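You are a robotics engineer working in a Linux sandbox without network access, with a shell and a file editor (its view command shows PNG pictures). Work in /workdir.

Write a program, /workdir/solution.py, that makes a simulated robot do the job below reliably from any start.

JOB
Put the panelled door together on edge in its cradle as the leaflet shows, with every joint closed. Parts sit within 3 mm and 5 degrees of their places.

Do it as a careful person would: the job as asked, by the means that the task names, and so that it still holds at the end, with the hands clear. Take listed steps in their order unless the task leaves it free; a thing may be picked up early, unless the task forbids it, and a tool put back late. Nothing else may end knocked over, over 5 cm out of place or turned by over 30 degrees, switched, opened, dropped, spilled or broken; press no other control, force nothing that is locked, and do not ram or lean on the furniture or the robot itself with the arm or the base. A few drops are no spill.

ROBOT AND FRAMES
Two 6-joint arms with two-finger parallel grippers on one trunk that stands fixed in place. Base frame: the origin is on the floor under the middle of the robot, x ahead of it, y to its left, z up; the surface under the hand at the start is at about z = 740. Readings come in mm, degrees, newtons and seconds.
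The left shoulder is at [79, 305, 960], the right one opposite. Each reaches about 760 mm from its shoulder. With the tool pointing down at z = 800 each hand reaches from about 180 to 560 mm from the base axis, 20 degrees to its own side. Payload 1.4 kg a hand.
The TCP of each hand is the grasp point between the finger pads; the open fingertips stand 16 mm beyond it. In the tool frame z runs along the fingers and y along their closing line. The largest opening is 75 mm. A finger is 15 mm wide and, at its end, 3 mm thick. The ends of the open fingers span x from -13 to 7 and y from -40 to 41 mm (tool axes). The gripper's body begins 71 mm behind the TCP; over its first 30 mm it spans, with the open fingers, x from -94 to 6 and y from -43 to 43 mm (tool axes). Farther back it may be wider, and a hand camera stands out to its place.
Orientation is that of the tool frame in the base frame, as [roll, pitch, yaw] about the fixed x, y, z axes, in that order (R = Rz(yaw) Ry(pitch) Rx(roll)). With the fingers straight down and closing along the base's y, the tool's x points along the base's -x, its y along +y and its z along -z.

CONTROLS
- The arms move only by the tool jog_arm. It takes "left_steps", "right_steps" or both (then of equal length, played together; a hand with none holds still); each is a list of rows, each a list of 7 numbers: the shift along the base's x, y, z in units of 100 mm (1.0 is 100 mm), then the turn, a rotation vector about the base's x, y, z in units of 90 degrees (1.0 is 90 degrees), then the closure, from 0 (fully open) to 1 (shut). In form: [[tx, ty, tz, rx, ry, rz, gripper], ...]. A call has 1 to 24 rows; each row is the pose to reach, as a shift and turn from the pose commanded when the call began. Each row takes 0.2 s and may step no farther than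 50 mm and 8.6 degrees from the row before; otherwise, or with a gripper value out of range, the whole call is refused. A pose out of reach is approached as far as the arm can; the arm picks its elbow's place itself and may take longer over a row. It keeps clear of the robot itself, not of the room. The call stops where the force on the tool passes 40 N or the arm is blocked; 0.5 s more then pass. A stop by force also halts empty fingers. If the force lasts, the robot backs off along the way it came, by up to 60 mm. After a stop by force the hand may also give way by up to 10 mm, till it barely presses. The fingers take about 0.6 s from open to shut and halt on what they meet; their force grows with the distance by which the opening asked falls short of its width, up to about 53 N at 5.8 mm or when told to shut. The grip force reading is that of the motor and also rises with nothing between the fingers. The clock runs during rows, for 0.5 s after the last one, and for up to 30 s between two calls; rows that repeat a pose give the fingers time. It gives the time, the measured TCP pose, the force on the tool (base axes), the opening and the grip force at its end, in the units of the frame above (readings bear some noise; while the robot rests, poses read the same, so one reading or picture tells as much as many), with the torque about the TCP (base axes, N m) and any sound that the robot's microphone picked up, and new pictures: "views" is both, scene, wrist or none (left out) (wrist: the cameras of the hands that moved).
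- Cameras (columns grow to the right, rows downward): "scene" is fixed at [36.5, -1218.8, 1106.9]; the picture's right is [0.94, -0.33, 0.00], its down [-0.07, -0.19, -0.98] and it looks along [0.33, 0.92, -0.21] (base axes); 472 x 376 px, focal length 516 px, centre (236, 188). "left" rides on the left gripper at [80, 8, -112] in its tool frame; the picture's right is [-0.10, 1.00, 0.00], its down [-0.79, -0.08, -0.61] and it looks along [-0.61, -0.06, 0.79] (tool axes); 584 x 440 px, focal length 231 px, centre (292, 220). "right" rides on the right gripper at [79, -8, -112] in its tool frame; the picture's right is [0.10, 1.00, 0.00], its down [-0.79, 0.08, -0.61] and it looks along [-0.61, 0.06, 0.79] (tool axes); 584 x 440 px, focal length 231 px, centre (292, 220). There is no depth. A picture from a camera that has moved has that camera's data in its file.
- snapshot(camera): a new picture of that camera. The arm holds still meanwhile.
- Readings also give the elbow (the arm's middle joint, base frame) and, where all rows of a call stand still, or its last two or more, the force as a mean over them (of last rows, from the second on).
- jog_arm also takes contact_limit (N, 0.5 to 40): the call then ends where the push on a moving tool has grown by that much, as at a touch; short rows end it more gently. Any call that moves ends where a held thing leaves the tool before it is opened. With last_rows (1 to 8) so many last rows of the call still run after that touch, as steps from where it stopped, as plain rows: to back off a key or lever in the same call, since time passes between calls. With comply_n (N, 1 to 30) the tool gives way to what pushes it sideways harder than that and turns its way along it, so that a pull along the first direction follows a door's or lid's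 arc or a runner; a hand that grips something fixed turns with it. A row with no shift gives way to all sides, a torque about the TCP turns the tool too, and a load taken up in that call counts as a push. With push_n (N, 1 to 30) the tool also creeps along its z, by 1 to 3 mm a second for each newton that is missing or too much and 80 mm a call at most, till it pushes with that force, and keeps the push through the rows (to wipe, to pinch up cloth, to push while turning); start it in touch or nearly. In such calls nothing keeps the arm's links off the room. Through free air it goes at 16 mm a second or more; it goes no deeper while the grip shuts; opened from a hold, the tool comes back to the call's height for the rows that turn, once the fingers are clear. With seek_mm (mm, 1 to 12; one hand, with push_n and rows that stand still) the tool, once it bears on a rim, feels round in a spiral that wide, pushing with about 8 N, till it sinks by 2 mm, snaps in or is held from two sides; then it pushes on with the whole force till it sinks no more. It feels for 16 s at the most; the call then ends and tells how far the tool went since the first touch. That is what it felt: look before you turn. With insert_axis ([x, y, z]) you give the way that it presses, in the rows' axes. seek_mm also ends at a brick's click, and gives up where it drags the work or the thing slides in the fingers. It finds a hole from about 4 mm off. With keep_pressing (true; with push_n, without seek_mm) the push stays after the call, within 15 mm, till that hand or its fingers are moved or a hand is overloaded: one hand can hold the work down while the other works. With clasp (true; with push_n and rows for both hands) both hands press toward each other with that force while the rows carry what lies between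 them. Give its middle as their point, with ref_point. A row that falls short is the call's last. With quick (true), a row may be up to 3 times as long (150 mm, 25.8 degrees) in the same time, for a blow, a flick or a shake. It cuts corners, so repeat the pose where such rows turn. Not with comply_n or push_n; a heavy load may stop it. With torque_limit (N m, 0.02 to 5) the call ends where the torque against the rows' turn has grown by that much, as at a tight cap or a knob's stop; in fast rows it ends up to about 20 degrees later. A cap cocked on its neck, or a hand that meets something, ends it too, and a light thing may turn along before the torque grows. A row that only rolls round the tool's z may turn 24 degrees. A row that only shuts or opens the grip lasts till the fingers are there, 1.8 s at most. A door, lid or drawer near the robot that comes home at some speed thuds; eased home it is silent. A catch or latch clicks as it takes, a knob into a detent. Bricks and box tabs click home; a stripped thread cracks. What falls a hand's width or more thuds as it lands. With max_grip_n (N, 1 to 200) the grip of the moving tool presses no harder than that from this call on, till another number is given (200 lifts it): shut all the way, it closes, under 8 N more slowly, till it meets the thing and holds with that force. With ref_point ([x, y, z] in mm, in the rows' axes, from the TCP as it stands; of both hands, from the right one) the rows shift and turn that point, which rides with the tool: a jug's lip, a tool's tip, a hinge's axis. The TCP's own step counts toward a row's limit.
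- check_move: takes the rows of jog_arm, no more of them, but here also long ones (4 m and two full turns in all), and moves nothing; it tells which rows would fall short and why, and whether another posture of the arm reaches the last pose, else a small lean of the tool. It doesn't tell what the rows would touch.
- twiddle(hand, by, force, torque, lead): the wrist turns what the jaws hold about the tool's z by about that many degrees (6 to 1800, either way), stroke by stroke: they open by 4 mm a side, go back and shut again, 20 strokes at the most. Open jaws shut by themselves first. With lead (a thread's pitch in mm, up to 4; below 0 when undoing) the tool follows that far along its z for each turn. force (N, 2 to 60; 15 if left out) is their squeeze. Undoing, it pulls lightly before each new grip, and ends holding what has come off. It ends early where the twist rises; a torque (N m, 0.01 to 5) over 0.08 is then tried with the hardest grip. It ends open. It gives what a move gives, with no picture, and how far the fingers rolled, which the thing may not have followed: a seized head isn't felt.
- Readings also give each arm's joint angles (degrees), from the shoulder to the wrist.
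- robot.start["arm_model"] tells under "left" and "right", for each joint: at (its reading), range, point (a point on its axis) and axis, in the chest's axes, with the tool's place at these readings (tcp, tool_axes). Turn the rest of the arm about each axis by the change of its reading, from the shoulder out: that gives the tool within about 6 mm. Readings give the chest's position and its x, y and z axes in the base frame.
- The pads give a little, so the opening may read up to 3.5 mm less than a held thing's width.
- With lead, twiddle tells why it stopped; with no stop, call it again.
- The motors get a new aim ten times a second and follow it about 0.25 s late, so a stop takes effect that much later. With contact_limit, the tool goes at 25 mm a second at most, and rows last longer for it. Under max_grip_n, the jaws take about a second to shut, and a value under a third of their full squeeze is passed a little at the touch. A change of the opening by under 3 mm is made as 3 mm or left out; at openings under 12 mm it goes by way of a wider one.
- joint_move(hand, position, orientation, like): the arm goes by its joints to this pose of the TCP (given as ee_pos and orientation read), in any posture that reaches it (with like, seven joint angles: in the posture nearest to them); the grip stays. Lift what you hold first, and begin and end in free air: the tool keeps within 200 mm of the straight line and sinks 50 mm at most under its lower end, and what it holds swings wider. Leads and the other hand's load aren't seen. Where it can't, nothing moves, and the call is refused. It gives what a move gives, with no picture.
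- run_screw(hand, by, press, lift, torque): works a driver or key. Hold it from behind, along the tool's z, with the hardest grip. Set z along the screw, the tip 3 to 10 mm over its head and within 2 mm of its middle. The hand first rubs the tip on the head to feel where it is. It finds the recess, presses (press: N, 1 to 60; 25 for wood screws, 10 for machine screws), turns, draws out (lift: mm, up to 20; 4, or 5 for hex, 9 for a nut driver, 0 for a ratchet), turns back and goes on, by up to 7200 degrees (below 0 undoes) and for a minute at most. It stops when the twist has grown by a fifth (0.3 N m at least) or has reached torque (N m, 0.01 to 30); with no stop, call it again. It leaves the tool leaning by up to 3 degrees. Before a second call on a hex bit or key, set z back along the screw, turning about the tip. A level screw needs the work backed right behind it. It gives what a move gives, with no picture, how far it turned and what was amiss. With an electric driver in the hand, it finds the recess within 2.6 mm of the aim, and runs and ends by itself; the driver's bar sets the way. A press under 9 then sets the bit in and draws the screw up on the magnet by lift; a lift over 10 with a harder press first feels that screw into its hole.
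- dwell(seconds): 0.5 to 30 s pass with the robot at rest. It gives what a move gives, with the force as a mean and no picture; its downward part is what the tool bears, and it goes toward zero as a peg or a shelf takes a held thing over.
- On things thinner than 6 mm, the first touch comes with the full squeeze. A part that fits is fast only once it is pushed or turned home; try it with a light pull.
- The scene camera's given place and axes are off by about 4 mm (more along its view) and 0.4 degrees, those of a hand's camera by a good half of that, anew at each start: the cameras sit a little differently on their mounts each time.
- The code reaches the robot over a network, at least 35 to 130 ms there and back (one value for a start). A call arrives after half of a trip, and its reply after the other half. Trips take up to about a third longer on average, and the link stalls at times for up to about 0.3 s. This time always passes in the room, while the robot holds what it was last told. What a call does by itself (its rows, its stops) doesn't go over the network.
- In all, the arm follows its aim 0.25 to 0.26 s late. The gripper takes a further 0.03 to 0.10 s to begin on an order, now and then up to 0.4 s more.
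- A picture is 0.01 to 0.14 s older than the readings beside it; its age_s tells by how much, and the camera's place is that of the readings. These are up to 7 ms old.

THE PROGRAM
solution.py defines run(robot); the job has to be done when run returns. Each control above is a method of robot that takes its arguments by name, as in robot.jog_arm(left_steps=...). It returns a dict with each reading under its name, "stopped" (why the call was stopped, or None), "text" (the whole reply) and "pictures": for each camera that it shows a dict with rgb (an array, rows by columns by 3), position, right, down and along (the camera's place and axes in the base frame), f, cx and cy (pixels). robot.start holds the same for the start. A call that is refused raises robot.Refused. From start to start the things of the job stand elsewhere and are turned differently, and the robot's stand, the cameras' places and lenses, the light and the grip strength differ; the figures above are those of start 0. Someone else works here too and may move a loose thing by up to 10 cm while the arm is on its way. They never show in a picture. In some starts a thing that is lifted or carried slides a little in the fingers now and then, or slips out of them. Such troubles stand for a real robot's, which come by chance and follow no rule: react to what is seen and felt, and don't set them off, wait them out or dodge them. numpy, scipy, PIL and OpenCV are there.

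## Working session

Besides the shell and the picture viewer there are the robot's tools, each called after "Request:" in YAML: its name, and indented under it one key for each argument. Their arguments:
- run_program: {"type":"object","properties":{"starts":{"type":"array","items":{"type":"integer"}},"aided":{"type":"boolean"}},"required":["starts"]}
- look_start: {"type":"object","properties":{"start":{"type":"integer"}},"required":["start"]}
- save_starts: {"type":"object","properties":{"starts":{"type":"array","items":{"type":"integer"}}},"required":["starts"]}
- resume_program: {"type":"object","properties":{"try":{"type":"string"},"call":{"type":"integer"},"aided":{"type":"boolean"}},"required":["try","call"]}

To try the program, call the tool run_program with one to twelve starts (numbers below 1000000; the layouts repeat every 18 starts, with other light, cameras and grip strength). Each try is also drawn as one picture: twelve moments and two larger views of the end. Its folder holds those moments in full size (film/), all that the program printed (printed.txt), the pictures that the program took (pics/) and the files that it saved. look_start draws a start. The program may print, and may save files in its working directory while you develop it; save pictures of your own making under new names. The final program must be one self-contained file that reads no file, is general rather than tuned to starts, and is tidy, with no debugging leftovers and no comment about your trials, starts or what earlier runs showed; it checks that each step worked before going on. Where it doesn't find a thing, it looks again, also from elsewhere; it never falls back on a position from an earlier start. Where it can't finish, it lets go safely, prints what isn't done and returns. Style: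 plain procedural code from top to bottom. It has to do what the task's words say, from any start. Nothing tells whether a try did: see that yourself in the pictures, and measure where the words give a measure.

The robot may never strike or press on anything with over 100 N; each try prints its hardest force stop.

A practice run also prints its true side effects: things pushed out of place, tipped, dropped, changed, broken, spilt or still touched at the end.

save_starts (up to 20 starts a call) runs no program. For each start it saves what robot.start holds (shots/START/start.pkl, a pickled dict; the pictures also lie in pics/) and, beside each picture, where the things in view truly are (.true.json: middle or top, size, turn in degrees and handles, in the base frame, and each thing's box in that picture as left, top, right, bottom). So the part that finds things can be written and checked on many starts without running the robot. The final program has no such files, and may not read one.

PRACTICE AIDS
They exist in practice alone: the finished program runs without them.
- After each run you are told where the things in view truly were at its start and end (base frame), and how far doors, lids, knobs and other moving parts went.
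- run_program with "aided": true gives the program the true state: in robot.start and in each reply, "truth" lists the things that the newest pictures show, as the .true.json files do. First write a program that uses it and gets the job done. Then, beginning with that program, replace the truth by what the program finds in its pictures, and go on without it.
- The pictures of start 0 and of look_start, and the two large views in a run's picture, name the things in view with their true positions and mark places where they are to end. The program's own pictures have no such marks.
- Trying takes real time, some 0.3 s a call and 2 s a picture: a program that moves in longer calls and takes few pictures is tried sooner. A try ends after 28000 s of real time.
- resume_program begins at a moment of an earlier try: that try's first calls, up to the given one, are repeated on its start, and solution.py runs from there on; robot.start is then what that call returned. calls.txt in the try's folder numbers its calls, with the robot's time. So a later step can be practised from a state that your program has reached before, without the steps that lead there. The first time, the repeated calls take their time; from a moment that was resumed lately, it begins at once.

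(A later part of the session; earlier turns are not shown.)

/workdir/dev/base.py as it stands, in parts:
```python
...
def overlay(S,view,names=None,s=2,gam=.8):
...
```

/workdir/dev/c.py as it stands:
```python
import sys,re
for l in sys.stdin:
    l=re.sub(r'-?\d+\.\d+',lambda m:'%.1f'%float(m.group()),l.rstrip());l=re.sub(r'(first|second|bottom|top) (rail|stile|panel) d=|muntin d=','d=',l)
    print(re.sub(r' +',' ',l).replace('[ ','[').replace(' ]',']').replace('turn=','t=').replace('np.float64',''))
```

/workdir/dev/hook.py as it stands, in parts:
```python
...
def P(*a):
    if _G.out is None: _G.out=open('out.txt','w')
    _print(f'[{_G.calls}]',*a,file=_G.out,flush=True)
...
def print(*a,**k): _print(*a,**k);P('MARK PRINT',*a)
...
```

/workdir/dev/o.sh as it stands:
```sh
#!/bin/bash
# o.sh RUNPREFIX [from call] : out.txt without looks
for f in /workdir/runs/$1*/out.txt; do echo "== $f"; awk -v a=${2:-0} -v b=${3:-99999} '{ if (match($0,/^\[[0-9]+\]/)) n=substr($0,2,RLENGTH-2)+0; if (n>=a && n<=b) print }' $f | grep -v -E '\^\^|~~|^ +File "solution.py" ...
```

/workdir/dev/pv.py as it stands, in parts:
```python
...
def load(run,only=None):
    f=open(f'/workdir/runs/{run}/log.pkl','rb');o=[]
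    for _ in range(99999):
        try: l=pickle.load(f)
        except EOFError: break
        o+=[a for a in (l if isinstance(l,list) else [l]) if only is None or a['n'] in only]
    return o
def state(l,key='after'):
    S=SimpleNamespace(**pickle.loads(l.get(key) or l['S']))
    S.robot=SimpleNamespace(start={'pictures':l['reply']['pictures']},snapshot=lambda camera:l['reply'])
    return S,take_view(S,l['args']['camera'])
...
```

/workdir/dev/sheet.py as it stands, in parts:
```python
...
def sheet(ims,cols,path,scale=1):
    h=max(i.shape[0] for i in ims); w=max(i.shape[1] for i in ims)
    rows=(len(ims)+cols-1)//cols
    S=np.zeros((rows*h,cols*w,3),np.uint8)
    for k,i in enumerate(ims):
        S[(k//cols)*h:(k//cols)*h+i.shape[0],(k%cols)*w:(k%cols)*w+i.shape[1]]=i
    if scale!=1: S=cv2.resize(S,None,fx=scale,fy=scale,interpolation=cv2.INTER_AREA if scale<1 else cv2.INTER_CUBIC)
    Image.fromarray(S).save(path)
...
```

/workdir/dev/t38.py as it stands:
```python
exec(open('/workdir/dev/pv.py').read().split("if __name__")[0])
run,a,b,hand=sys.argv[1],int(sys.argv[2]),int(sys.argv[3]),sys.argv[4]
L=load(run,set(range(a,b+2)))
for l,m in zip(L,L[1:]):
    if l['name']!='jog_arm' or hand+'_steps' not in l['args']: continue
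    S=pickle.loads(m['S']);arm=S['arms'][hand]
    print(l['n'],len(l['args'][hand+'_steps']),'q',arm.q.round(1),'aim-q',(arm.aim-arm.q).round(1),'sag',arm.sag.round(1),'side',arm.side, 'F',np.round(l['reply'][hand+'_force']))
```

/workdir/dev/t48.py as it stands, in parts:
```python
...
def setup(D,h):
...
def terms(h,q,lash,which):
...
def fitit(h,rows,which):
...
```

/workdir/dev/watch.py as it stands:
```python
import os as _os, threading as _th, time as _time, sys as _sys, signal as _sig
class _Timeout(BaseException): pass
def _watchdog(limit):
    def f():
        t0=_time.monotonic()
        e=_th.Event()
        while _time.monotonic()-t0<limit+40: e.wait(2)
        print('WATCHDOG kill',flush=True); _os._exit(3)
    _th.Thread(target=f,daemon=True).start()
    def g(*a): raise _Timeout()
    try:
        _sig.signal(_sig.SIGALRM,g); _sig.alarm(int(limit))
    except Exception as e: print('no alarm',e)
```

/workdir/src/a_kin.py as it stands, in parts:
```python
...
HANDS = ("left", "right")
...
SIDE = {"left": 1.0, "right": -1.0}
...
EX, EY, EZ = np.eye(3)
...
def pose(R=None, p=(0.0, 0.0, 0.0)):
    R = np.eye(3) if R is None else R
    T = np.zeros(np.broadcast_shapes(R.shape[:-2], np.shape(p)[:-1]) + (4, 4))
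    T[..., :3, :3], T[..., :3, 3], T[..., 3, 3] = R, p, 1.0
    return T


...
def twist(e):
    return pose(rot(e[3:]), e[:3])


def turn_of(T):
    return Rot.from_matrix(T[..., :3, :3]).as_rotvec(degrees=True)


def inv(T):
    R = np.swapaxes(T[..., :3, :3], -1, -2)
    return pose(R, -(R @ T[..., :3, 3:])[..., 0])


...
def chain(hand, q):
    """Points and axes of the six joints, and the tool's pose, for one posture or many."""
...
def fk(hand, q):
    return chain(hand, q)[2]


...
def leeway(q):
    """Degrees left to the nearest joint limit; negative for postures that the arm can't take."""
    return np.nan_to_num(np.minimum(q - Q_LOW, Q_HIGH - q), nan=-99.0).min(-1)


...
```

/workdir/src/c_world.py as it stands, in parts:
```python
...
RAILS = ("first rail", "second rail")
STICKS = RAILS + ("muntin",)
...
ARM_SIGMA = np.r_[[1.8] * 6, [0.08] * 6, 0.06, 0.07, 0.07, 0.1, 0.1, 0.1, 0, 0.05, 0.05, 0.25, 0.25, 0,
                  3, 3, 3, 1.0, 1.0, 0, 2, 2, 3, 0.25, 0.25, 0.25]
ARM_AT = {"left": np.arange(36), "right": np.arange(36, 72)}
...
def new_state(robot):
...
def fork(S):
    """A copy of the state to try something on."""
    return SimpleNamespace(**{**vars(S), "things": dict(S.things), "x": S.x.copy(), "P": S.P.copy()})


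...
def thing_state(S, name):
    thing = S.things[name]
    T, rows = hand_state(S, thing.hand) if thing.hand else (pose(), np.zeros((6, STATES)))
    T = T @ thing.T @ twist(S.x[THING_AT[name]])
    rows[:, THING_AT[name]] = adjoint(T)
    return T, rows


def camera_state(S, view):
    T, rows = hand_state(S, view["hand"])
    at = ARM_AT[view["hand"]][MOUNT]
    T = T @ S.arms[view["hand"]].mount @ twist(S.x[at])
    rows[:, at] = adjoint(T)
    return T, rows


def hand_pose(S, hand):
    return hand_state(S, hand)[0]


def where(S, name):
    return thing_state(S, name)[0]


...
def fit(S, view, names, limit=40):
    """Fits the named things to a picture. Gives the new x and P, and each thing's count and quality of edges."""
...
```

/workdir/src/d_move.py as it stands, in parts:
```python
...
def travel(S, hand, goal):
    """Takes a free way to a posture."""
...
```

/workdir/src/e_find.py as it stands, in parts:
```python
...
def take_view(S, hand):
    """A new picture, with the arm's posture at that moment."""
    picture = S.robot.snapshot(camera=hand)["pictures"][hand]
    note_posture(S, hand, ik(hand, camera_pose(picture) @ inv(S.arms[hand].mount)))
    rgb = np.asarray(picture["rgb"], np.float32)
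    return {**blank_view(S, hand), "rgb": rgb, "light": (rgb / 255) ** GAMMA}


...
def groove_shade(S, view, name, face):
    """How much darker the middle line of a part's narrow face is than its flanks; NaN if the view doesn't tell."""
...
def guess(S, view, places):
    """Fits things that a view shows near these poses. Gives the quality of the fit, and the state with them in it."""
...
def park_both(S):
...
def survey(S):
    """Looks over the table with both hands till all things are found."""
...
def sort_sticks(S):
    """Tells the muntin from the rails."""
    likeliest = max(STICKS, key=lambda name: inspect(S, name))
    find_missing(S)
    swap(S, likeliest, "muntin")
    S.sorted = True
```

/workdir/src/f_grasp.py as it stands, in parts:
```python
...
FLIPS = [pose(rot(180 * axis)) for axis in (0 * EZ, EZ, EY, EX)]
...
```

View /workdir/dev/s.png

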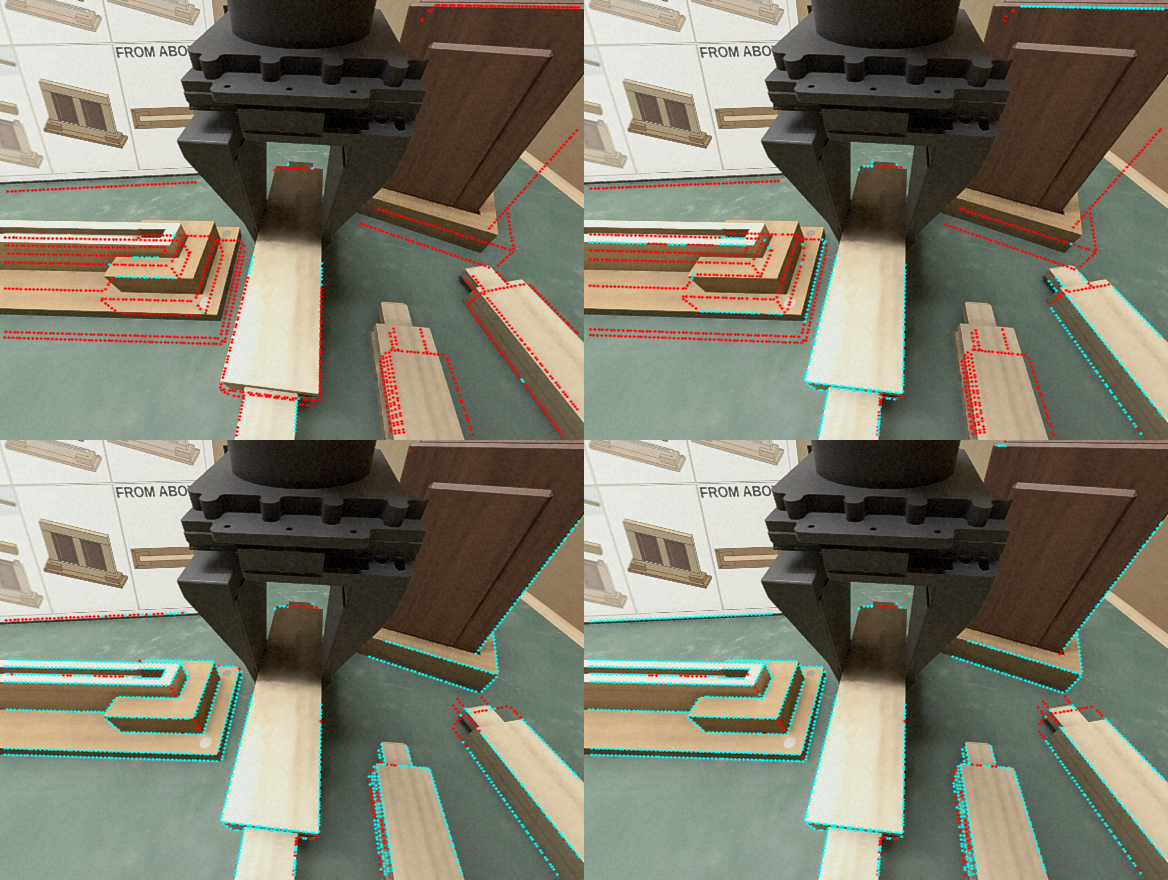

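```bash
cd /workdir && cat dev/build.py; ls dev/ex*; cat dev/ex11.py; sed -n 60,200p dev/hook.py
```

```text
import sys,glob,base64,zlib
# build.py EXPERIMENT [RUN CALL]
src=''.join(open(f).read() for f in sorted(glob.glob('/workdir/src/*.py')))
if sys.argv[1]=='final': open('/workdir/solution.py','w').write(src);sys.exit()
st='_STATE=None\n'
if len(sys.argv)>2:
    b=open(f'/workdir/runs/{sys.argv[2]}/state_{sys.argv[3]}.pkl','rb').read()
    st=f'import base64,zlib\n_STATE=({sys.argv[3]},zlib.decompress(base64.b64decode("{base64.b64encode(zlib.compress(b)).decode()}")))\n'
open('/workdir/solution.py','w').write(src+'\n'+open('/workdir/dev/watch.py').read()+open('/workdir/dev/hook.py').read()+st+open(f'/workdir/dev/{sys.argv[1]}.py').read())
dev/ex10.py
dev/ex11.py
dev/ex12.py
dev/ex13.py
dev/ex14.py
dev/ex2.py
dev/ex3.py
dev/ex4.py
dev/ex5.py
dev/ex6.py
dev/ex7.py
dev/ex8.py
dev/ex9.py
    _move0(S,hand,Q);a=S.arms[hand]
    if getattr(_G,'verbose',1): P('move',hand,len(Q),'err',Q[-1]-a.q,'sag',a.sag)
def rel(S,name,point=(0,0,0)):
    T=inv(seat(S,name))@where(S,name)
    return "d=%.1f %.1f %.1f t=%.1f %.1f %.1f"%(*(apply(T,point)-point),*turn_of(T))
def force(S,h):
    r=_G.last
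    return "F=%.0f %.0f %.0f w=%.1f"%(*(r.get(h+"_mean force") or r[h+"_force"]),r[h+"_width"])
def desc(o,goal=pose()):
    if not o: return '----NONE----'
    c=o.cost;hs=o.hand[0]
    while o.then: o=o.then;hs+=o.hand[0]
    g=inv(o.flip)@o.grasp;T=goal@g;z=T[:3,2]
    return f"{hs} c{c:.1f} p{g[1,3]:.0f},{g[2,3]:.0f} dir{np.degrees(np.arctan2(z[1],z[0])):.0f}/{np.degrees(np.arccos(-z[2])):.0f}{'u' if T[2,0]>.01 else ''} h{o.height:.0f}"
def _wrap(n,after):
    f=globals()[n]
    def g(S,*a,**k):
        r=f(S,*a,**k);after(S,r,*a,**k);return r
    globals()[n]=g
def _held(S): return ' | '.join(rel(S,a.holds,foot_of(a.holds))+' '+force(S,h) for h,a in S.arms.items() if a.holds)
_wrap('place',lambda S,r,*a,**k:P('place',_held(S)))
_wrap('press',lambda S,r,n,ps,F,p,**k:P('press',np.array(F,float).reshape(-1,3)[-1],_held(S)))
_wrap('poke',lambda S,r,n,b,*a:P('poke',b.round(1),_held(S)))
def _tips(S):
    if not any(a.holds in PANELS+('top stile',) for a in S.arms.values()): return ''
    return 'tips '+' '.join('%.1f,%.1f'%tuple(offset(S,n,(0,0,75))[:2]) for n in ('first rail','muntin','second rail'))
_wrap('watch',lambda S,r,*a,**k:P('   watch',_held(S),_tips(S)))
_wrap('plan_part',lambda S,r,n,*a,**k:P('plan',n,desc(r,seat(S,n))))
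_wrap('close_on',lambda S,r,n,h,*a,**k:P('hold',n,h,r,force(S,h)))
_wrap('turn_round',lambda S,r,n:P('MARK turn',n,S.holder_turn))
_wrap('free_panel',lambda S,r,n,h:P('MARK freed',r,where(S,'holder')[:3,3],(inv(where(S,'holder'))@where(S,n))[:3,3]))
_wrap('sort_sticks',lambda S,r,*a:_mark(S,'sorted'))
_wrap('fetch',lambda S,r,n:_mark(S,'fetched '+n))
_wrap('hand_over',lambda S,r,n,*a:_mark(S,'handed'))
_wrap('check_door',lambda S,r:_mark(S,'checked %d '%len(S.done)+' '.join('%.1f/%.1f'%tuple(ends(S,n)[:,2]) for n in S.done[-1:])))
_print=print
def print(*a,**k): _print(*a,**k);P('MARK PRINT',*a)
_back0=back_off
def back_off(S):
    P('TRACE',' < '.join(f'{f.name}:{f.lineno}' for f in _tb.extract_tb(_sys.exc_info()[2])[::-1] if f.name!='g'));_back0(S)
```

```bash
cd /workdir && cat > dev/ex15.py <<'EOF'
def _run0(robot):
    S=new_state(robot);survey(S);sort_sticks(S);park_both(S);h='right'
    def probe(tag):
        v=take_view(S,h);t=fork(S);at=ARM_AT[h];t.P[at,at]+=(0.4*ARM_SIGMA)**2
        C0=hand_pose(t,h)
        t.x,t.P,seen=fit(t,v,[n for n in t.things if n!='leaflet'])
        d=inv(where(t,'cradle'))@hand_pose(t,h);d0=inv(where(S,'cradle'))@C0;n=sum(c for c,q in seen.values())
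        P('MARK',tag,S.arms[h].q.round(1),'d',(d-d0)[:3,3].round(1),turn_of(d@inv(d0)).round(1),n,round(sum(c*q for c,q in seen.values())/max(n,1),2))
    for q1,z,theta in ((29.5,810,79),(29.5,900,79),(38,880,79),(29.5,860,50)):
        for k,q3 in enumerate((80,60,48,40,34,28,23,34,48,80)):
            c=np.array([(q1,q2,q3,theta+90-q2-q3,94,33) for q2 in np.arange(0,90,.1)])
            q=c[np.abs(fk(h,c)[:,2,3]-z).argmin()]
            if leeway(q)<1: continue
            try: travel(S,h,q)
            except Trouble as e: P('MARK',e);continue
            probe(f'z{z}')
EOF
python3 dev/build.py ex15
```

```text
(no output)
```

Request:
run_program:
  starts: [44]

```text
start 44: the program ran to its end; ended at 158 s after 170 calls; force stops 5, the hardest at 40 N; side effects: none; picture: runs/035_start44/film.png
truly, at the start (base frame, mm): ash stile middle [388.0, 136.0, 758.0], turned 104.0 degrees; ash stile middle [541.0, 555.0, 758.0], turned 0.0 degrees; ash rail middle [503.0, -47.0, 750.0], turned -94.0 degrees; ash rail middle [437.0, -207.0, 750.0], turned -78.0 degrees; ash muntin middle [405.0, -114.0, 750.0], turned -93.0 degrees; walnut panel middle [593.0, -164.0, 823.0], turned -116.0 degrees; walnut panel middle [640.0, -187.0, 823.0], turned -116.0 degrees; model drawer middle [376.0, 795.0, 760.0], turned -87.0 degrees
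truly, at the end (base frame, mm): ash stile middle [388.0, 136.0, 758.0], turned 104.0 degrees; ash stile middle [541.0, 555.0, 758.0], turned 0.0 degrees; ash rail middle [503.0, -47.0, 750.0], turned -94.0 degrees; ash rail middle [437.0, -207.0, 750.0], turned -78.0 degrees; ash muntin middle [402.0, -116.0, 750.0], turned -95.0 degrees; walnut panel middle [593.0, -164.0, 823.0], turned -116.0 degrees; walnut panel middle [640.0, -187.0, 823.0], turned -116.0 degrees; panel holder middle [616.0, -176.0, 752.0], turned -116.0 degrees; leaflet middle [734.0, 250.0, 873.0], turned -84.0 degrees; model drawer middle [376.0, 795.0, 760.0], turned -87.0 degrees
```

```bash
cd /workdir && grep -E 'MARK|STOP|CHECK' runs/035_start44/out.txt | cut -c1-160
```

```text
[32] MARK sorted t=70.5 cpu=5 real=37 checks=19
[36] MARK z810 [30.1 44.9 80.7 43.3 93.9 33.2] d [-0.8  1.3  0.8] [-0.   0.1  0.3] 874 0.73
[38] MARK z810 [29.5 55.6 60.3 53.  93.9 32.9] d [-0.3 -0.7  0.8] [-0.2  0.   0. ] 1014 0.75
[40] MARK z810 [29.4 62.3 48.1 58.6 93.9 32.9] d [-1.4 -1.5 -0.7] [-0.1  0.2  0.1] 810 0.78
[42] MARK z810 [29.5 66.8 39.1 63.  93.9 33. ] d [-3.6 -2.3 -0.2] [-0.2  0.1  0.2] 796 0.77
[44] MARK z810 [29.5 68.7 34.9 65.2 93.9 33. ] d [-5.2 -3.6 -0.2] [-0.2  0.1  0.2] 819 0.78
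[46] MARK z810 [29.5 72.  29.8 67.8 93.9 33. ] d [-12.4  -7.9  -5.2] [-0.6  1.2  0.2] 817 0.77
[47] STOPPED stopped in row 3 (right hand): the force on the tool passed its limit at 40 N (the readings are from after the stop); the commanded pose is now the
[47] MARK the right hand was stopped
[49] MARK z810 [29.6 66.8 31.8 65.6 94.4 32.9] d [-6.9 -4.  -1.6] [-0.2  0.3  0.2] 671 0.8
[51] MARK z810 [29.1 62.2 46.8 58.5 94.1 33.4] d [ 1.7 -0.9  2.8] [ 0.2 -0.7 -0.2] 784 0.77
[53] MARK z810 [29.6 43.9 81.3 43.7 94.1 33.4] d [-0.8 -0.3 -0.5] [-0.2  0.2  0. ] 893 0.71
[55] MARK z900 [29.7 32.7 77.3 58.  94.1 33.1] d [-0.5  0.3 -0.1] [-0.2  0.1  0.1] 765 0.79
[57] MARK z900 [29.2 44.2 58.2 64.5 94.1 32.9] d [-0.2 -0.8  0.2] [-0.3  0.1  0. ] 880 0.78
[59] MARK z900 [29.5 52.3 45.7 70.5 94.  32.9] d [-1.3 -1.2 -0.1] [-0.3  0.1  0.1] 861 0.79
[61] MARK z900 [29.5 55.8 38.7 73.2 94.  32.9] d [-2.8 -2.2 -0.6] [-0.3  0.2  0.1] 822 0.82
[63] MARK z900 [29.5 59.7 31.3 73.2 94.  32.9] d [-7.2 -5.4 -6.9] [-0.7  1.1  0.2] 739 0.85
[64] STOPPED stopped in row 4 (right hand): the force on the tool passed its limit at 40 N (the readings are from after the stop); the commanded pose is now the
[64] MARK the right hand was stopped
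[65] STOPPED stopped in row 5 (right hand): the force on the tool passed its limit at 40 N (the readings are from after the stop); the commanded pose is now the
[65] MARK the right hand was stopped
[67] MARK z900 [29.5 58.6 34.7 75.9 93.7 32.9] d [-1.9 -1.6  2.1] [ 0.1 -0.6  0.2] 833 0.81
[69] MARK z900 [29.6 51.  49.3 68.7 94.  33. ] d [0.7 0.3 2.8] [ 0.2 -0.5  0.1] 875 0.8
[71] MARK z900 [29.5 31.8 81.  56.5 94.1 33.3] d [-0.9  1.4  0.2] [-0.1  0.1  0.3] 755 0.78
[73] MARK z880 [37.9 33.4 80.6 53.1 94.1 33.1] d [-0.1 -0.2  0.8] [-0.2  0.1  0.1] 949 0.76
[75] MARK z880 [37.8 46.6 61.3 61.3 93.9 32.9] d [ 0.6 -2.  -0. ] [-0.3  0.  -0.1] 1004 0.73
[77] MARK z880 [37.9 54.1 47.7 67.2 94.  32.9] d [-1.1 -1.4 -0.2] [-0.2  0.1  0.2] 1047 0.75
[79] MARK z880 [37.8 57.8 40.4 70.8 94.  32.9] d [-1.6 -2.1 -0.2] [-0.2  0.1  0.2] 1082 0.76
[81] MARK z880 [37.9 60.9 34.9 73.2 94.  32.9] d [-3.3 -3.2 -1.2] [-0.3  0.2  0.2] 1088 0.76
[83] MARK z880 [37.9 64.1 28.3 72.1 94.  32.9] d [-10.6  -9.4 -11.1] [-1.5  1.7  0.2] 1071 0.76
[84] STOPPED stopped in row 4 (right hand): the force on the tool passed its limit at 40 N (the readings are from after the stop); the commanded pose is now the
[84] MARK the right hand was stopped
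[86] MARK z880 [38.3 62.  33.4 75.6 94.1 32.9] d [1.7 0.5 7.5] [ 1.1 -1.7  0.2] 1084 0.73
[88] MARK z880 [38.1 54.1 47.7 67.8 94.  33.2] d [ 0.9 -0.7  1.8] [ 0.  -0.4  0.1] 1053 0.75
[90] MARK z880 [38.3 35.7 79.9 54.2 93.9 33.3] d [-1.2  1.2 -0.5] [-0.2  0.1  0.2] 920 0.76
[92] MARK z860 [29.4 42.6 81.4 16.1 93.8 32.3] d [ 0.7 -0.6  1. ] [-0.3 -0.1 -0.1] 394 0.86
[94] MARK z860 [29.4 53.9 60.2 25.5 94.  33.3] d [ 1.  -1.6  1.5] [-0.2 -0.2 -0.1] 345 0.85
[96] MARK z860 [29.6 60.3 48.6 30.7 94.  33.2] d [-0.7 -1.5  0.4] [-0.2 -0.  -0.1] 395 0.63
[98] MARK z860 [29.4 64.5 40.6 35.  94.  33.2] d [-1.4 -2.9  0.4] [-0.2  0.1 -0.2] 373 0.58
[100] MARK z860 [29.5 67.  35.4 37.7 94.  33.2] d [-3.5 -4.  -1.4] [-0.3  0.3 -0.2] 366 0.61
[102] MARK z860 [29.5 71.2 29.9 41.7 94.  33.2] d [ -3.  -15.3 -23.6] [-0.8  2.9 -0.1] 481 0.24
[103] STOPPED stopped in row 1 (right hand): the force on the tool passed its limit at 40 N (the readings are from after the stop); the commanded pose is now th
[103] MARK the right hand was stopped
[105] MARK z860 [29.4 68.9 31.5 38.5 94.  32.9] d [-5.4 -4.9 -3.4] [-0.4  0.4 -0.3] 328 0.57
[107] MARK z860 [29.5 61.1 45.7 31.7 94.  33. ] d [ 9.7  4.  24.8] [ 1.6 -3.2 -0.3] 262 0.53
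[109] MARK z860 [29.6 42.8 79.6 16.2 94.2 33.1] d [-0.5  0.7 -0.5] [-0.3  0.   0. ] 363 0.85
[109] MARK end t=158.3 cpu=12 real=91 checks=61
```

```bash
cd /workdir && cat > dev/t52.py <<'EOF'
exec(open('/workdir/dev/t48.py').read().split("if __name__")[0])
data=[(os.path.basename(f)[:-4],h,setup(pickle.load(open(f,'rb')),h)) for f in sorted(glob.glob('/workdir/dev/cam/*.pkl')) for h in HANDS];data=[d for d in data if d[2]]
for run,h,rows in data:
    good=[r for r in rows if r[0][2]>52]
    if len(good)==len(rows) or len(good)<7: continue
    c,r,e=fitit(h,good,{});o=[]
    foot=pose(None,(60,300*SIDE[h],900))
    for q,lash,Ct,cov,mount,n in rows:
        if q[2]>52: continue
        B=np.hstack([m for m,_ in terms(h,q,lash,{}).values()]);qq=q+B@e[:18]
        base=foot@twist(e[18:24])@inv(foot);C=base@fk(h,qq)@mount@twist(e[24:30]);p=chain(h,qq)[0];u=p[3]-p[1];u/=np.linalg.norm(u)
        o.append((round(q[2]),round((Ct-C)[:3,3]@u,1)))
    print(run,h,e[:6].round(1),' '.join(f'{a}:{b}' for a,b in sorted(o)[:12]))
EOF
timeout 550 python3 dev/t52.py; cat dev/t3.py
```

```text
031_start36 left [-0.8  0.3  0.3  3.3 -0.9 -2.6] 51:-0.8
031_start39 right [-0.7  1.2  0.  -1.1 -1.6  0.4] 38:2.9 39:3.7
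031_start44 right [-1.1  0.1  0.6  4.9 -1.4 -0.3] 30:-15.6 37:-7.1 40:-5.3
031_start50 right [-0.5  0.2  0.1  0.6 -0.6 -4. ] 36:1.6 37:1.0 42:-0.2 45:-0.4
032_start38 right [ 1.4  1.1  0.2 -4.4 -1.  -2. ] 42:-0.9 45:0.1
032_start41 left [-0.2  0.4  0.3 -0.5 -1.8  2. ] 40:0.0 42:-0.3 51:1.7
032_start41 right [ 0.1  1.1  0.1 -1.3  1.2 -0.3] 49:0.2
032_start43 left [ 0.3  0.1  0.2  2.3  1.6 -1.2] 44:-0.1
032_start43 right [ 0.1  0.2  0.   1.4 -0.3  1.4] 42:0.5
032_start45 left [ 0.2  0.7 -0.3  1.7 -0.  -2.5] 51:0.1
032_start45 right [-0.8  1.  -0.3  1.9 -2.6  4.4] 37:-0.9 38:-1.1 44:-1.1 45:-1.6 47:-1.0
032_start52 right [-0.8  0.8  0.2  3.9 -0.6 -3.5] 52:1.0
032_start62 right [-0.7  0.3  0.9  4.4 -0.9 -0.7] 36:-7.1 36:-6.5 37:-13.1 37:-6.5 37:-5.8 38:-5.6 38:-4.6 38:-3.8 40:-6.7 40:-4.9 40:-4.8 40:-3.3
exec(open('/workdir/dev/base.py').read())
def world(s):
    st=pickle.load(open(f'/workdir/shots/{s}/start.pkl','rb'));W=truth_world(s)
    S=new_state(SimpleNamespace(start=st));take_readings(S,st)
    for n,T in W.items(): define(S,n,T,(.5,.5,.2,.2,.2,.4))
    A=apply(W['bottom stile'],[(0,140,0),(0,-140,0)])
    x=max(CR[s][0]+280,*[p[0]+40 for p in A if abs(p[1]-CR[s][1]-40)<230],0)
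    define(S,'leaflet',pose(rot(30*EY),(x,CR[s][1]+60,740)),(1,1,.2,.2,.2,.4))
    S.left_end=max(corners(S,n)[:,1].max() for n in STILES)+80
    return S
def desc(o,goal=pose()):
    if not o: return '----NONE----'
    c=o.cost;hs=o.hand[0]
    while o.then: o=o.then;hs+=o.hand[0]
    g=inv(o.flip)@o.grasp;T=goal@g;z=T[:3,2]
    return f"{hs} c{c:.1f} p{g[1,3]:.0f},{g[2,3]:.0f} dir{np.degrees(np.arctan2(z[1],z[0])):.0f}/{np.degrees(np.arccos(-z[2])):.0f}{'u' if T[2,0]>.01 else ''} h{o.height:.0f}"
if __name__=='__main__':
  for s in map(int,sys.argv[1].split(',')) if len(sys.argv)>1 else range(18):
    S=world(s);o=[];t=time.time()
    for n in SEATS:
        o.append(desc(plan_part(S,n),seat(S,n)));define(S,n,seat(S,n),.1)
    print(s,CR[s],f'{time.time()-t:.0f}s',' | '.join(o),flush=True)
```

```bash
cd /workdir && cat > dev/t53.py <<'EOF'
exec(open('/workdir/dev/pv.py').read().split("if __name__")[0])
run=sys.argv[1];name=sys.argv[3];ims=[]
for l in load(run,set(map(int,sys.argv[2].split(',')))):
    S,view=state(l);T,rows=thing_state(S,name)
    if (camera_state(S,view)[0][:3,3]-T[:3,3])@T[:3,1]>0: T=T@FLIPS[1]
    bare=SimpleNamespace(**{**vars(S),"missing":set(STICKS)})
    (am,tm),(ar,trial)=(guess(bare,view,{kind:T}) for kind in("muntin",RAILS[0]))
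    print(l['n'],T[:3,3],am,ar,groove_shade(trial,view,RAILS[0],-EY));ims+=[overlay(S,view,s=1),overlay(trial,view,s=1)]
sheet(ims,4,'/workdir/dev/s.png')
EOF
python3 dev/t53.py 032_start47 25,27,29,31 "second rail"
```

```text
25 [ 465.93 -477.13  749.98] 0.23993260878032913 0.38434607978701385 -0.18691218
27 [ 466.12 -477.06  749.98] 0.30503817353205215 0.38890317452815387 -0.20068961
29 [ 465.96 -477.27  750.04] 0.29384310930617913 0.38422386196591674 -0.19300753
31 [ 466.04 -477.24  750.05] 0.2261232923858268 0.3899897760347892 -0.18581945
```

View /workdir/dev/s.png

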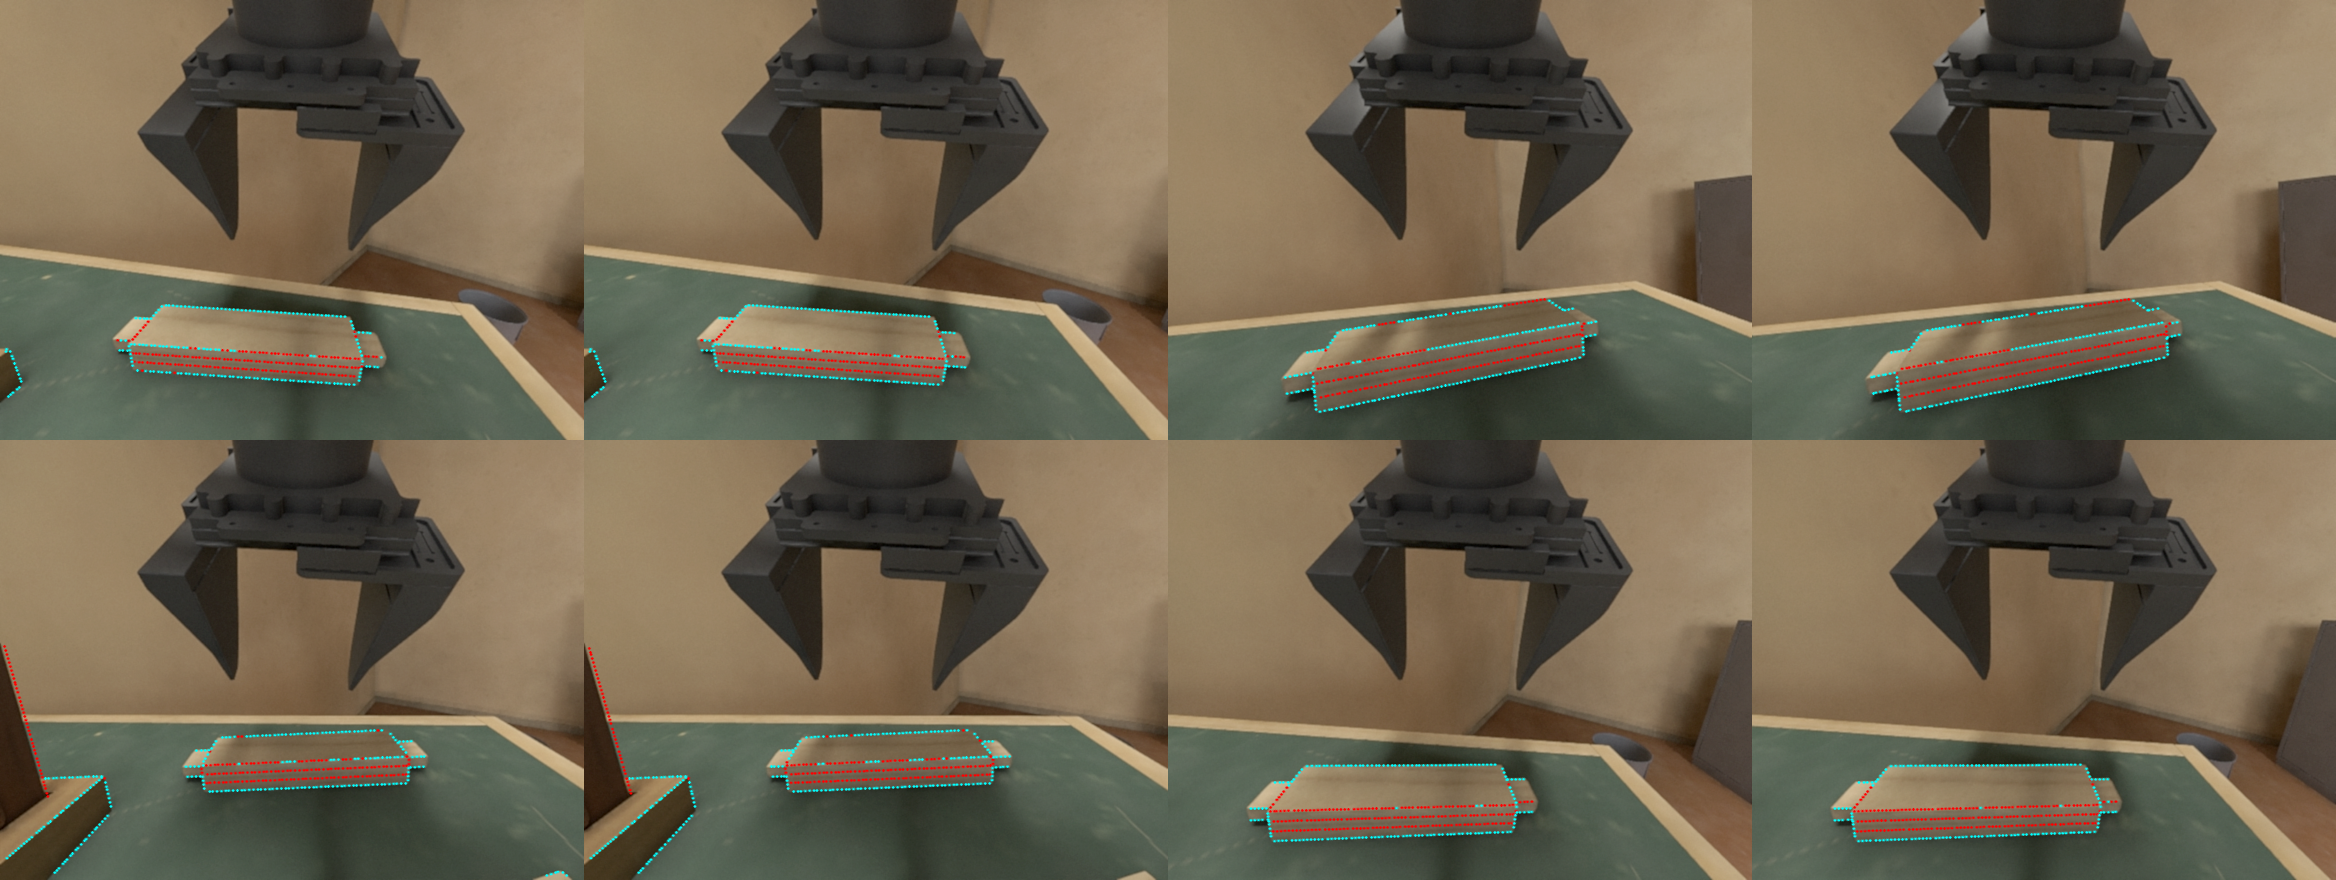

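```bash
cd /workdir && dev/o.sh 032_start47 355 400 | python3 dev/c.py | cut -c1-170; python3 dev/t38.py 032_start47 356 366 right | cut -c1-200; dev/o.sh 032_start47 433 480 | python3 dev/c.py | cut -c1-170
```

```text
== /workdir/runs/032_start47/out.txt
[355] MARK fetched second panel t=722.9 cpu=83 real=478 checks=199
[362] poke [0. 0. 0. 0. 0. 0.] d=-1.1 -1.5 146.1 t=-0.3 -0.5 -0.2 F=8 -0 4 w=10.5
[364] watch d=-2.3 0.2 144.3 t=-0.5 -0.2 -0.0 F=8 -0 4 w=10.5 tips 0.2,-0.6 1.3,-0.2 1.5,-0.7
[364] MARK PRINT Trying again: the right hand can't reach there.
[364] TRACE postures:788 < poke:1633 < enter:1663 < put_in:1728 < run:1829
[372] press [0. 0. 0.] d=-0.8 0.0 157.7 t=-0.4 -0.5 -0.3 F=-9 1 -5 w=10.5
[372] watch d=-0.8 0.0 157.7 t=-0.4 -0.5 -0.3 F=-9 1 -5 w=10.5 tips 0.0,0.0 0.0,0.0 0.0,0.0
[374] plan second panel r c9.0 p-2,55 dir88/64 h24
[374] MARK fetched second panel t=761.7 cpu=85 real=504 checks=211
[380] poke [0. 0. 0. 0. 0. 0.] d=0.2 -1.0 144.9 t=-0.2 -0.5 -0.2 F=9 0 5 w=10.5
[382] watch d=-1.1 1.7 144.6 t=0.1 -0.4 0.2 F=9 0 5 w=10.5 tips 0.3,-1.9 0.0,-1.0 0.8,-0.2
[383] press [0. 0. -3.5] d=-3.3 2.4 143.6 t=0.3 0.2 0.2 F=-9 1 -1 w=10.5
[385] watch d=-3.1 0.4 144.3 t=0.2 0.0 -0.0 F=-9 1 -1 w=10.5 tips 1.1,0.0 2.2,0.2 0.5,-0.2
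[386] press [0. 0. -3.5] d=3.4 -8.7 126.1 t=-2.2 0.1 -0.3 F=-8 1 -4 w=10.5
[388] watch d=4.2 -8.3 126.5 t=-2.1 -0.4 -0.5 F=-8 1 -4 w=10.5 tips -5.4,0.3 -6.5,-0.5 -4.9,0.8
[388] MARK PRINT Trying again: the right hand can't reach there.
[388] TRACE postures:788 < poke:1633 < enter:1663 < put_in:1728 < run:1829
[396] press [0. 0. 0.] d=7.3 -10.0 156.9 t=-0.6 -0.8 -0.3 F=-8 1 -4 w=10.5
[396] watch d=7.3 -10.0 156.9 t=-0.6 -0.8 -0.3 F=-8 1 -4 w=10.5 tips 0.0,0.0 0.0,0.0 0.0,0.0
[398] plan second panel rlr c12.7 p0,66 dir89/65u h60
[398] MARK fetched second panel t=806.3 cpu=92 real=548 checks=224
356 18 q [  4.   42.5  46.2  48.5  83.1 -25.4] aim-q [ 0.5 -1.9 -2.1  1.  -2.  -1.9] sag [ 0.  -0.7 -0.8 -0.2  0.9 -0.1] side [ 1. -1.  1.  1. -1. -1.] F [-1.  0. -4.]
357 17 q [  9.1  38.   47.6  66.7  25.6 -61.5] aim-q [ 0.6 -1.8  0.4  0.3 -2.1 -0.3] sag [ 0.1 -0.6 -0.7 -0.3 -0.   0.2] side [ 1. -1.  1.  1. -1. -1.] F [ 8. -1.  1.]
362 19 q [ 10.8  39.1  47.6  69.6  30.  -64.5] aim-q [-0.3 -1.2  0.8 -1.7  0.1  0.4] sag [ 0.1 -0.6 -0.7 -0.3 -0.   0.2] side [-1. -1.  1. -1.  1.  1.] F [7. 0. 4.]
== /workdir/runs/032_start47/out.txt
[433] MARK handed t=888.1 cpu=96 real=595 checks=245
[440] poke [0. 0. 0. 0. 0. 0.] d=2.6 -0.2 143.9 t=0.4 -1.3 -0.0 F=6 -1 4 w=10.5
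[442] watch d=1.6 1.3 144.4 t=0.5 -1.0 0.2 F=6 -1 4 w=10.5 tips 0.8,0.1 0.3,-0.3 2.7,0.3
[443] press [0. 0. -3.5] d=-0.6 0.6 142.8 t=0.6 -0.2 -0.1 F=-6 1 2 w=10.5
[445] watch d=-1.3 2.2 143.5 t=1.0 -0.0 0.2 F=-6 1 2 w=10.5 tips 1.5,0.3 -0.4,-0.0 0.3,0.9
[446] press [0. 0. -3.5] d=-4.7 1.7 143.5 t=0.9 0.8 0.1 F=-7 1 1 w=10.5
[448] watch d=-2.7 0.7 144.1 t=-0.3 0.0 0.2 F=-7 1 1 w=10.5 tips 1.7,0.7 -0.4,0.5 -0.4,-0.1
[449] press [0. 0. -3.5] d=-3.3 -11.3 118.5 t=-3.9 1.2 -0.5 F=-8 2 -3 w=10.5
[451] watch d=-4.3 -11.2 117.5 t=-4.0 1.6 -0.2 F=-8 2 -3 w=10.5 tips -5.8,0.5 -6.2,0.0 -4.0,-1.0
[452] poke [-0.1 -1.3 -0. -0.5 1. -0.2] d=1.9 0.3 142.6 t=-0.3 -0.0 0.0 F=7 -1 4 w=10.5
[454] REFIT second panel 0.4>0.6 [0. 0.1 5.5] [0.1 -0.1 -0.9]
[454] watch d=2.1 -1.2 148.0 t=-0.4 0.0 -0.9 F=7 -1 4 w=10.5 tips 1.1,0.2 0.4,-0.0 1.6,0.4
[455] press [0. 0. -3.5] d=0.8 1.8 146.7 t=0.6 -1.2 0.2 F=-7 2 2 w=10.5
[457] watch d=0.6 0.1 147.1 t=-0.1 -1.4 -0.0 F=-7 2 2 w=10.5 tips 0.1,-0.2 -0.4,-0.3 0.3,1.8
[458] press [0. 0. -3.5] d=-0.7 2.2 146.3 t=0.6 -0.5 0.4 F=-7 2 1 w=10.5
[460] watch d=-0.9 -0.8 146.4 t=-0.8 -0.2 0.7 F=-7 2 1 w=10.5 tips -0.1,-0.4 0.5,-0.2 -1.4,1.4
[461] press [0. 0. -3.5] d=-4.1 -10.4 117.5 t=-3.8 1.6 -0.3 F=-8 2 -3 w=10.5
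[463] watch d=-3.7 -12.5 117.7 t=-4.6 1.6 -0.2 F=-8 2 -3 w=10.5 tips 0.6,-0.7 1.2,0.6 -2.2,-1.2
[464] poke [-1.3 0.1 -0. -0.2 1. 0.7] d=1.4 3.9 147.5 t=1.1 -0.4 0.7 F=7 -1 5 w=10.5
[466] watch d=1.3 1.9 148.4 t=0.3 -0.2 0.4 F=7 -1 5 w=10.5 tips 0.4,0.4 0.1,1.0 0.1,0.3
[467] press [0. 0. -3.5] d=0.3 2.4 146.1 t=0.7 -1.0 0.2 F=-8 2 2 w=10.5
[469] watch d=0.8 -0.1 146.6 t=-0.3 -1.0 0.4 F=-8 2 2 w=10.5 tips -0.5,-0.1 -0.8,0.3 0.3,-0.7
[470] press [0. 0. -3.5] d=0.5 2.1 146.4 t=0.6 -0.9 0.4 F=-7 2 2 w=10.5
[472] watch d=-0.1 -0.6 146.1 t=-0.7 -0.6 1.0 F=-7 2 2 w=10.5 tips 0.1,0.1 0.9,0.2 -1.2,1.8
[473] press [0. 0. -3.5] d=-1.5 -9.9 117.7 t=-4.0 1.4 -0.9 F=-5 2 -1 w=10.5
[475] REFIT second panel 0.5>0.6 [0. 0. 1.2] [0. 0. -0.2]
[475] watch d=-0.0 -10.5 121.6 t=-4.5 0.9 -1.0 F=-5 2 -1 w=10.5 tips -4.0,1.3 -4.1,1.0 -1.1,-0.3
[476] poke [-1.9 -0.5 -0. -0.3 1.1 0.4] d=0.4 2.5 149.9 t=0.6 -0.6 0.9 F=7 -1 5 w=10.5
[478] watch d=0.7 0.1 147.1 t=-0.2 -0.5 1.0 F=7 -1 5 w=10.5 tips 0.3,0.2 -0.1,0.1 3.0,0.4
[479] press [0. 0. -3.5] d=-0.2 1.4 145.6 t=0.5 -0.9 0.4 F=-7 2 2 w=10.5
```

```bash
cd /workdir && python3 dev/pv.py 032_start47 447,448,450,451,462,463 2 1.5; python3 dev/t38.py 032_start47 440 452 right | cut -c1-200; LOOK=1 dev/o.sh 032_start47 447 451 | LOOK=1 python3 dev/c.py | cut -c1-170
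```

```text
440 19 q [  5.7  38.8  64.   62.8  26.9 103.5] aim-q [-0.2 -0.4  0.9 -0.9  0.2 -0.3] sag [ 0.1 -0.5  0.3 -0.5 -0.9  0. ] side [-1. -1.  1. -1.  1. -1.] F [ 6. -1.  3.]
443 21 q [  5.8  38.8  64.2  63.2  27.1 104. ] aim-q [-0.3  2.4 -1.2  2.2  1.9 -0.9] sag [ 0.1 -0.5  0.3 -0.5 -0.9  0. ] side [-1.  1. -1.  1. -1. -1.] F [-6.  2.  2.]
446 21 q [  5.9  38.9  63.8  64.5  27.3 104.1] aim-q [-0.2  2.1 -0.6  0.8  2.4 -0.7] sag [ 0.1 -0.5  0.3 -0.5 -0.9  0. ] side [-1.  1. -1.  1. -1. -1.] F [-9.  1.  1.]
449 21 q [  5.8  40.   65.1  63.7  30.6 103.8] aim-q [-0.3  1.3 -1.8  1.7 -1.9 -0.2] sag [ 0.1 -0.5  0.3 -0.5 -0.9  0. ] side [-1.  1. -1.  1. -1. -1.] F [-7.  2. -3.]
452 19 q [  5.6  39.8  62.1  64.5  27.2 104.4] aim-q [-0.2 -0.8  1.4 -1.3  0.3 -0.3] sag [ 0.1 -0.5  0.3 -0.5 -0.9  0. ] side [-1. -1.  1. -1.  1. -1.] F [7. 0. 4.]
== /workdir/runs/032_start47/out.txt
[447] look right cradle:2/0.2 topile:44/0.8 firail:18/0.7 secnel:33/0.2
[448] look left cradle:132/0.8 botile:138/0.7 topile:41/0.9 firail:26/0.7 muntin:131/0.4 secail:128/0.6 firnel:13/0.5 secnel:103/0.7
[448] watch d=-2.7 0.7 144.1 t=-0.3 0.0 0.2 F=-7 1 1 w=10.5 tips 1.7,0.7 -0.4,0.5 -0.4,-0.1
[449] press [0. 0. -3.5] d=-3.3 -11.3 118.5 t=-3.9 1.2 -0.5 F=-8 2 -3 w=10.5
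[450] look right cradle:10/0.8 topile:51/0.8 firail:22/0.7 firnel:17/0.5 LOST second panel
[451] look left cradle:137/0.8 botile:138/0.6 topile:41/0.9 firail:28/0.7 muntin:138/0.4 secail:110/0.6 firnel:13/0.2 secnel:91/0.5
[451] watch d=-4.3 -11.2 117.5 t=-4.0 1.6 -0.2 F=-8 2 -3 w=10.5 tips -5.8,0.5 -6.2,0.0 -4.0,-1.0
```

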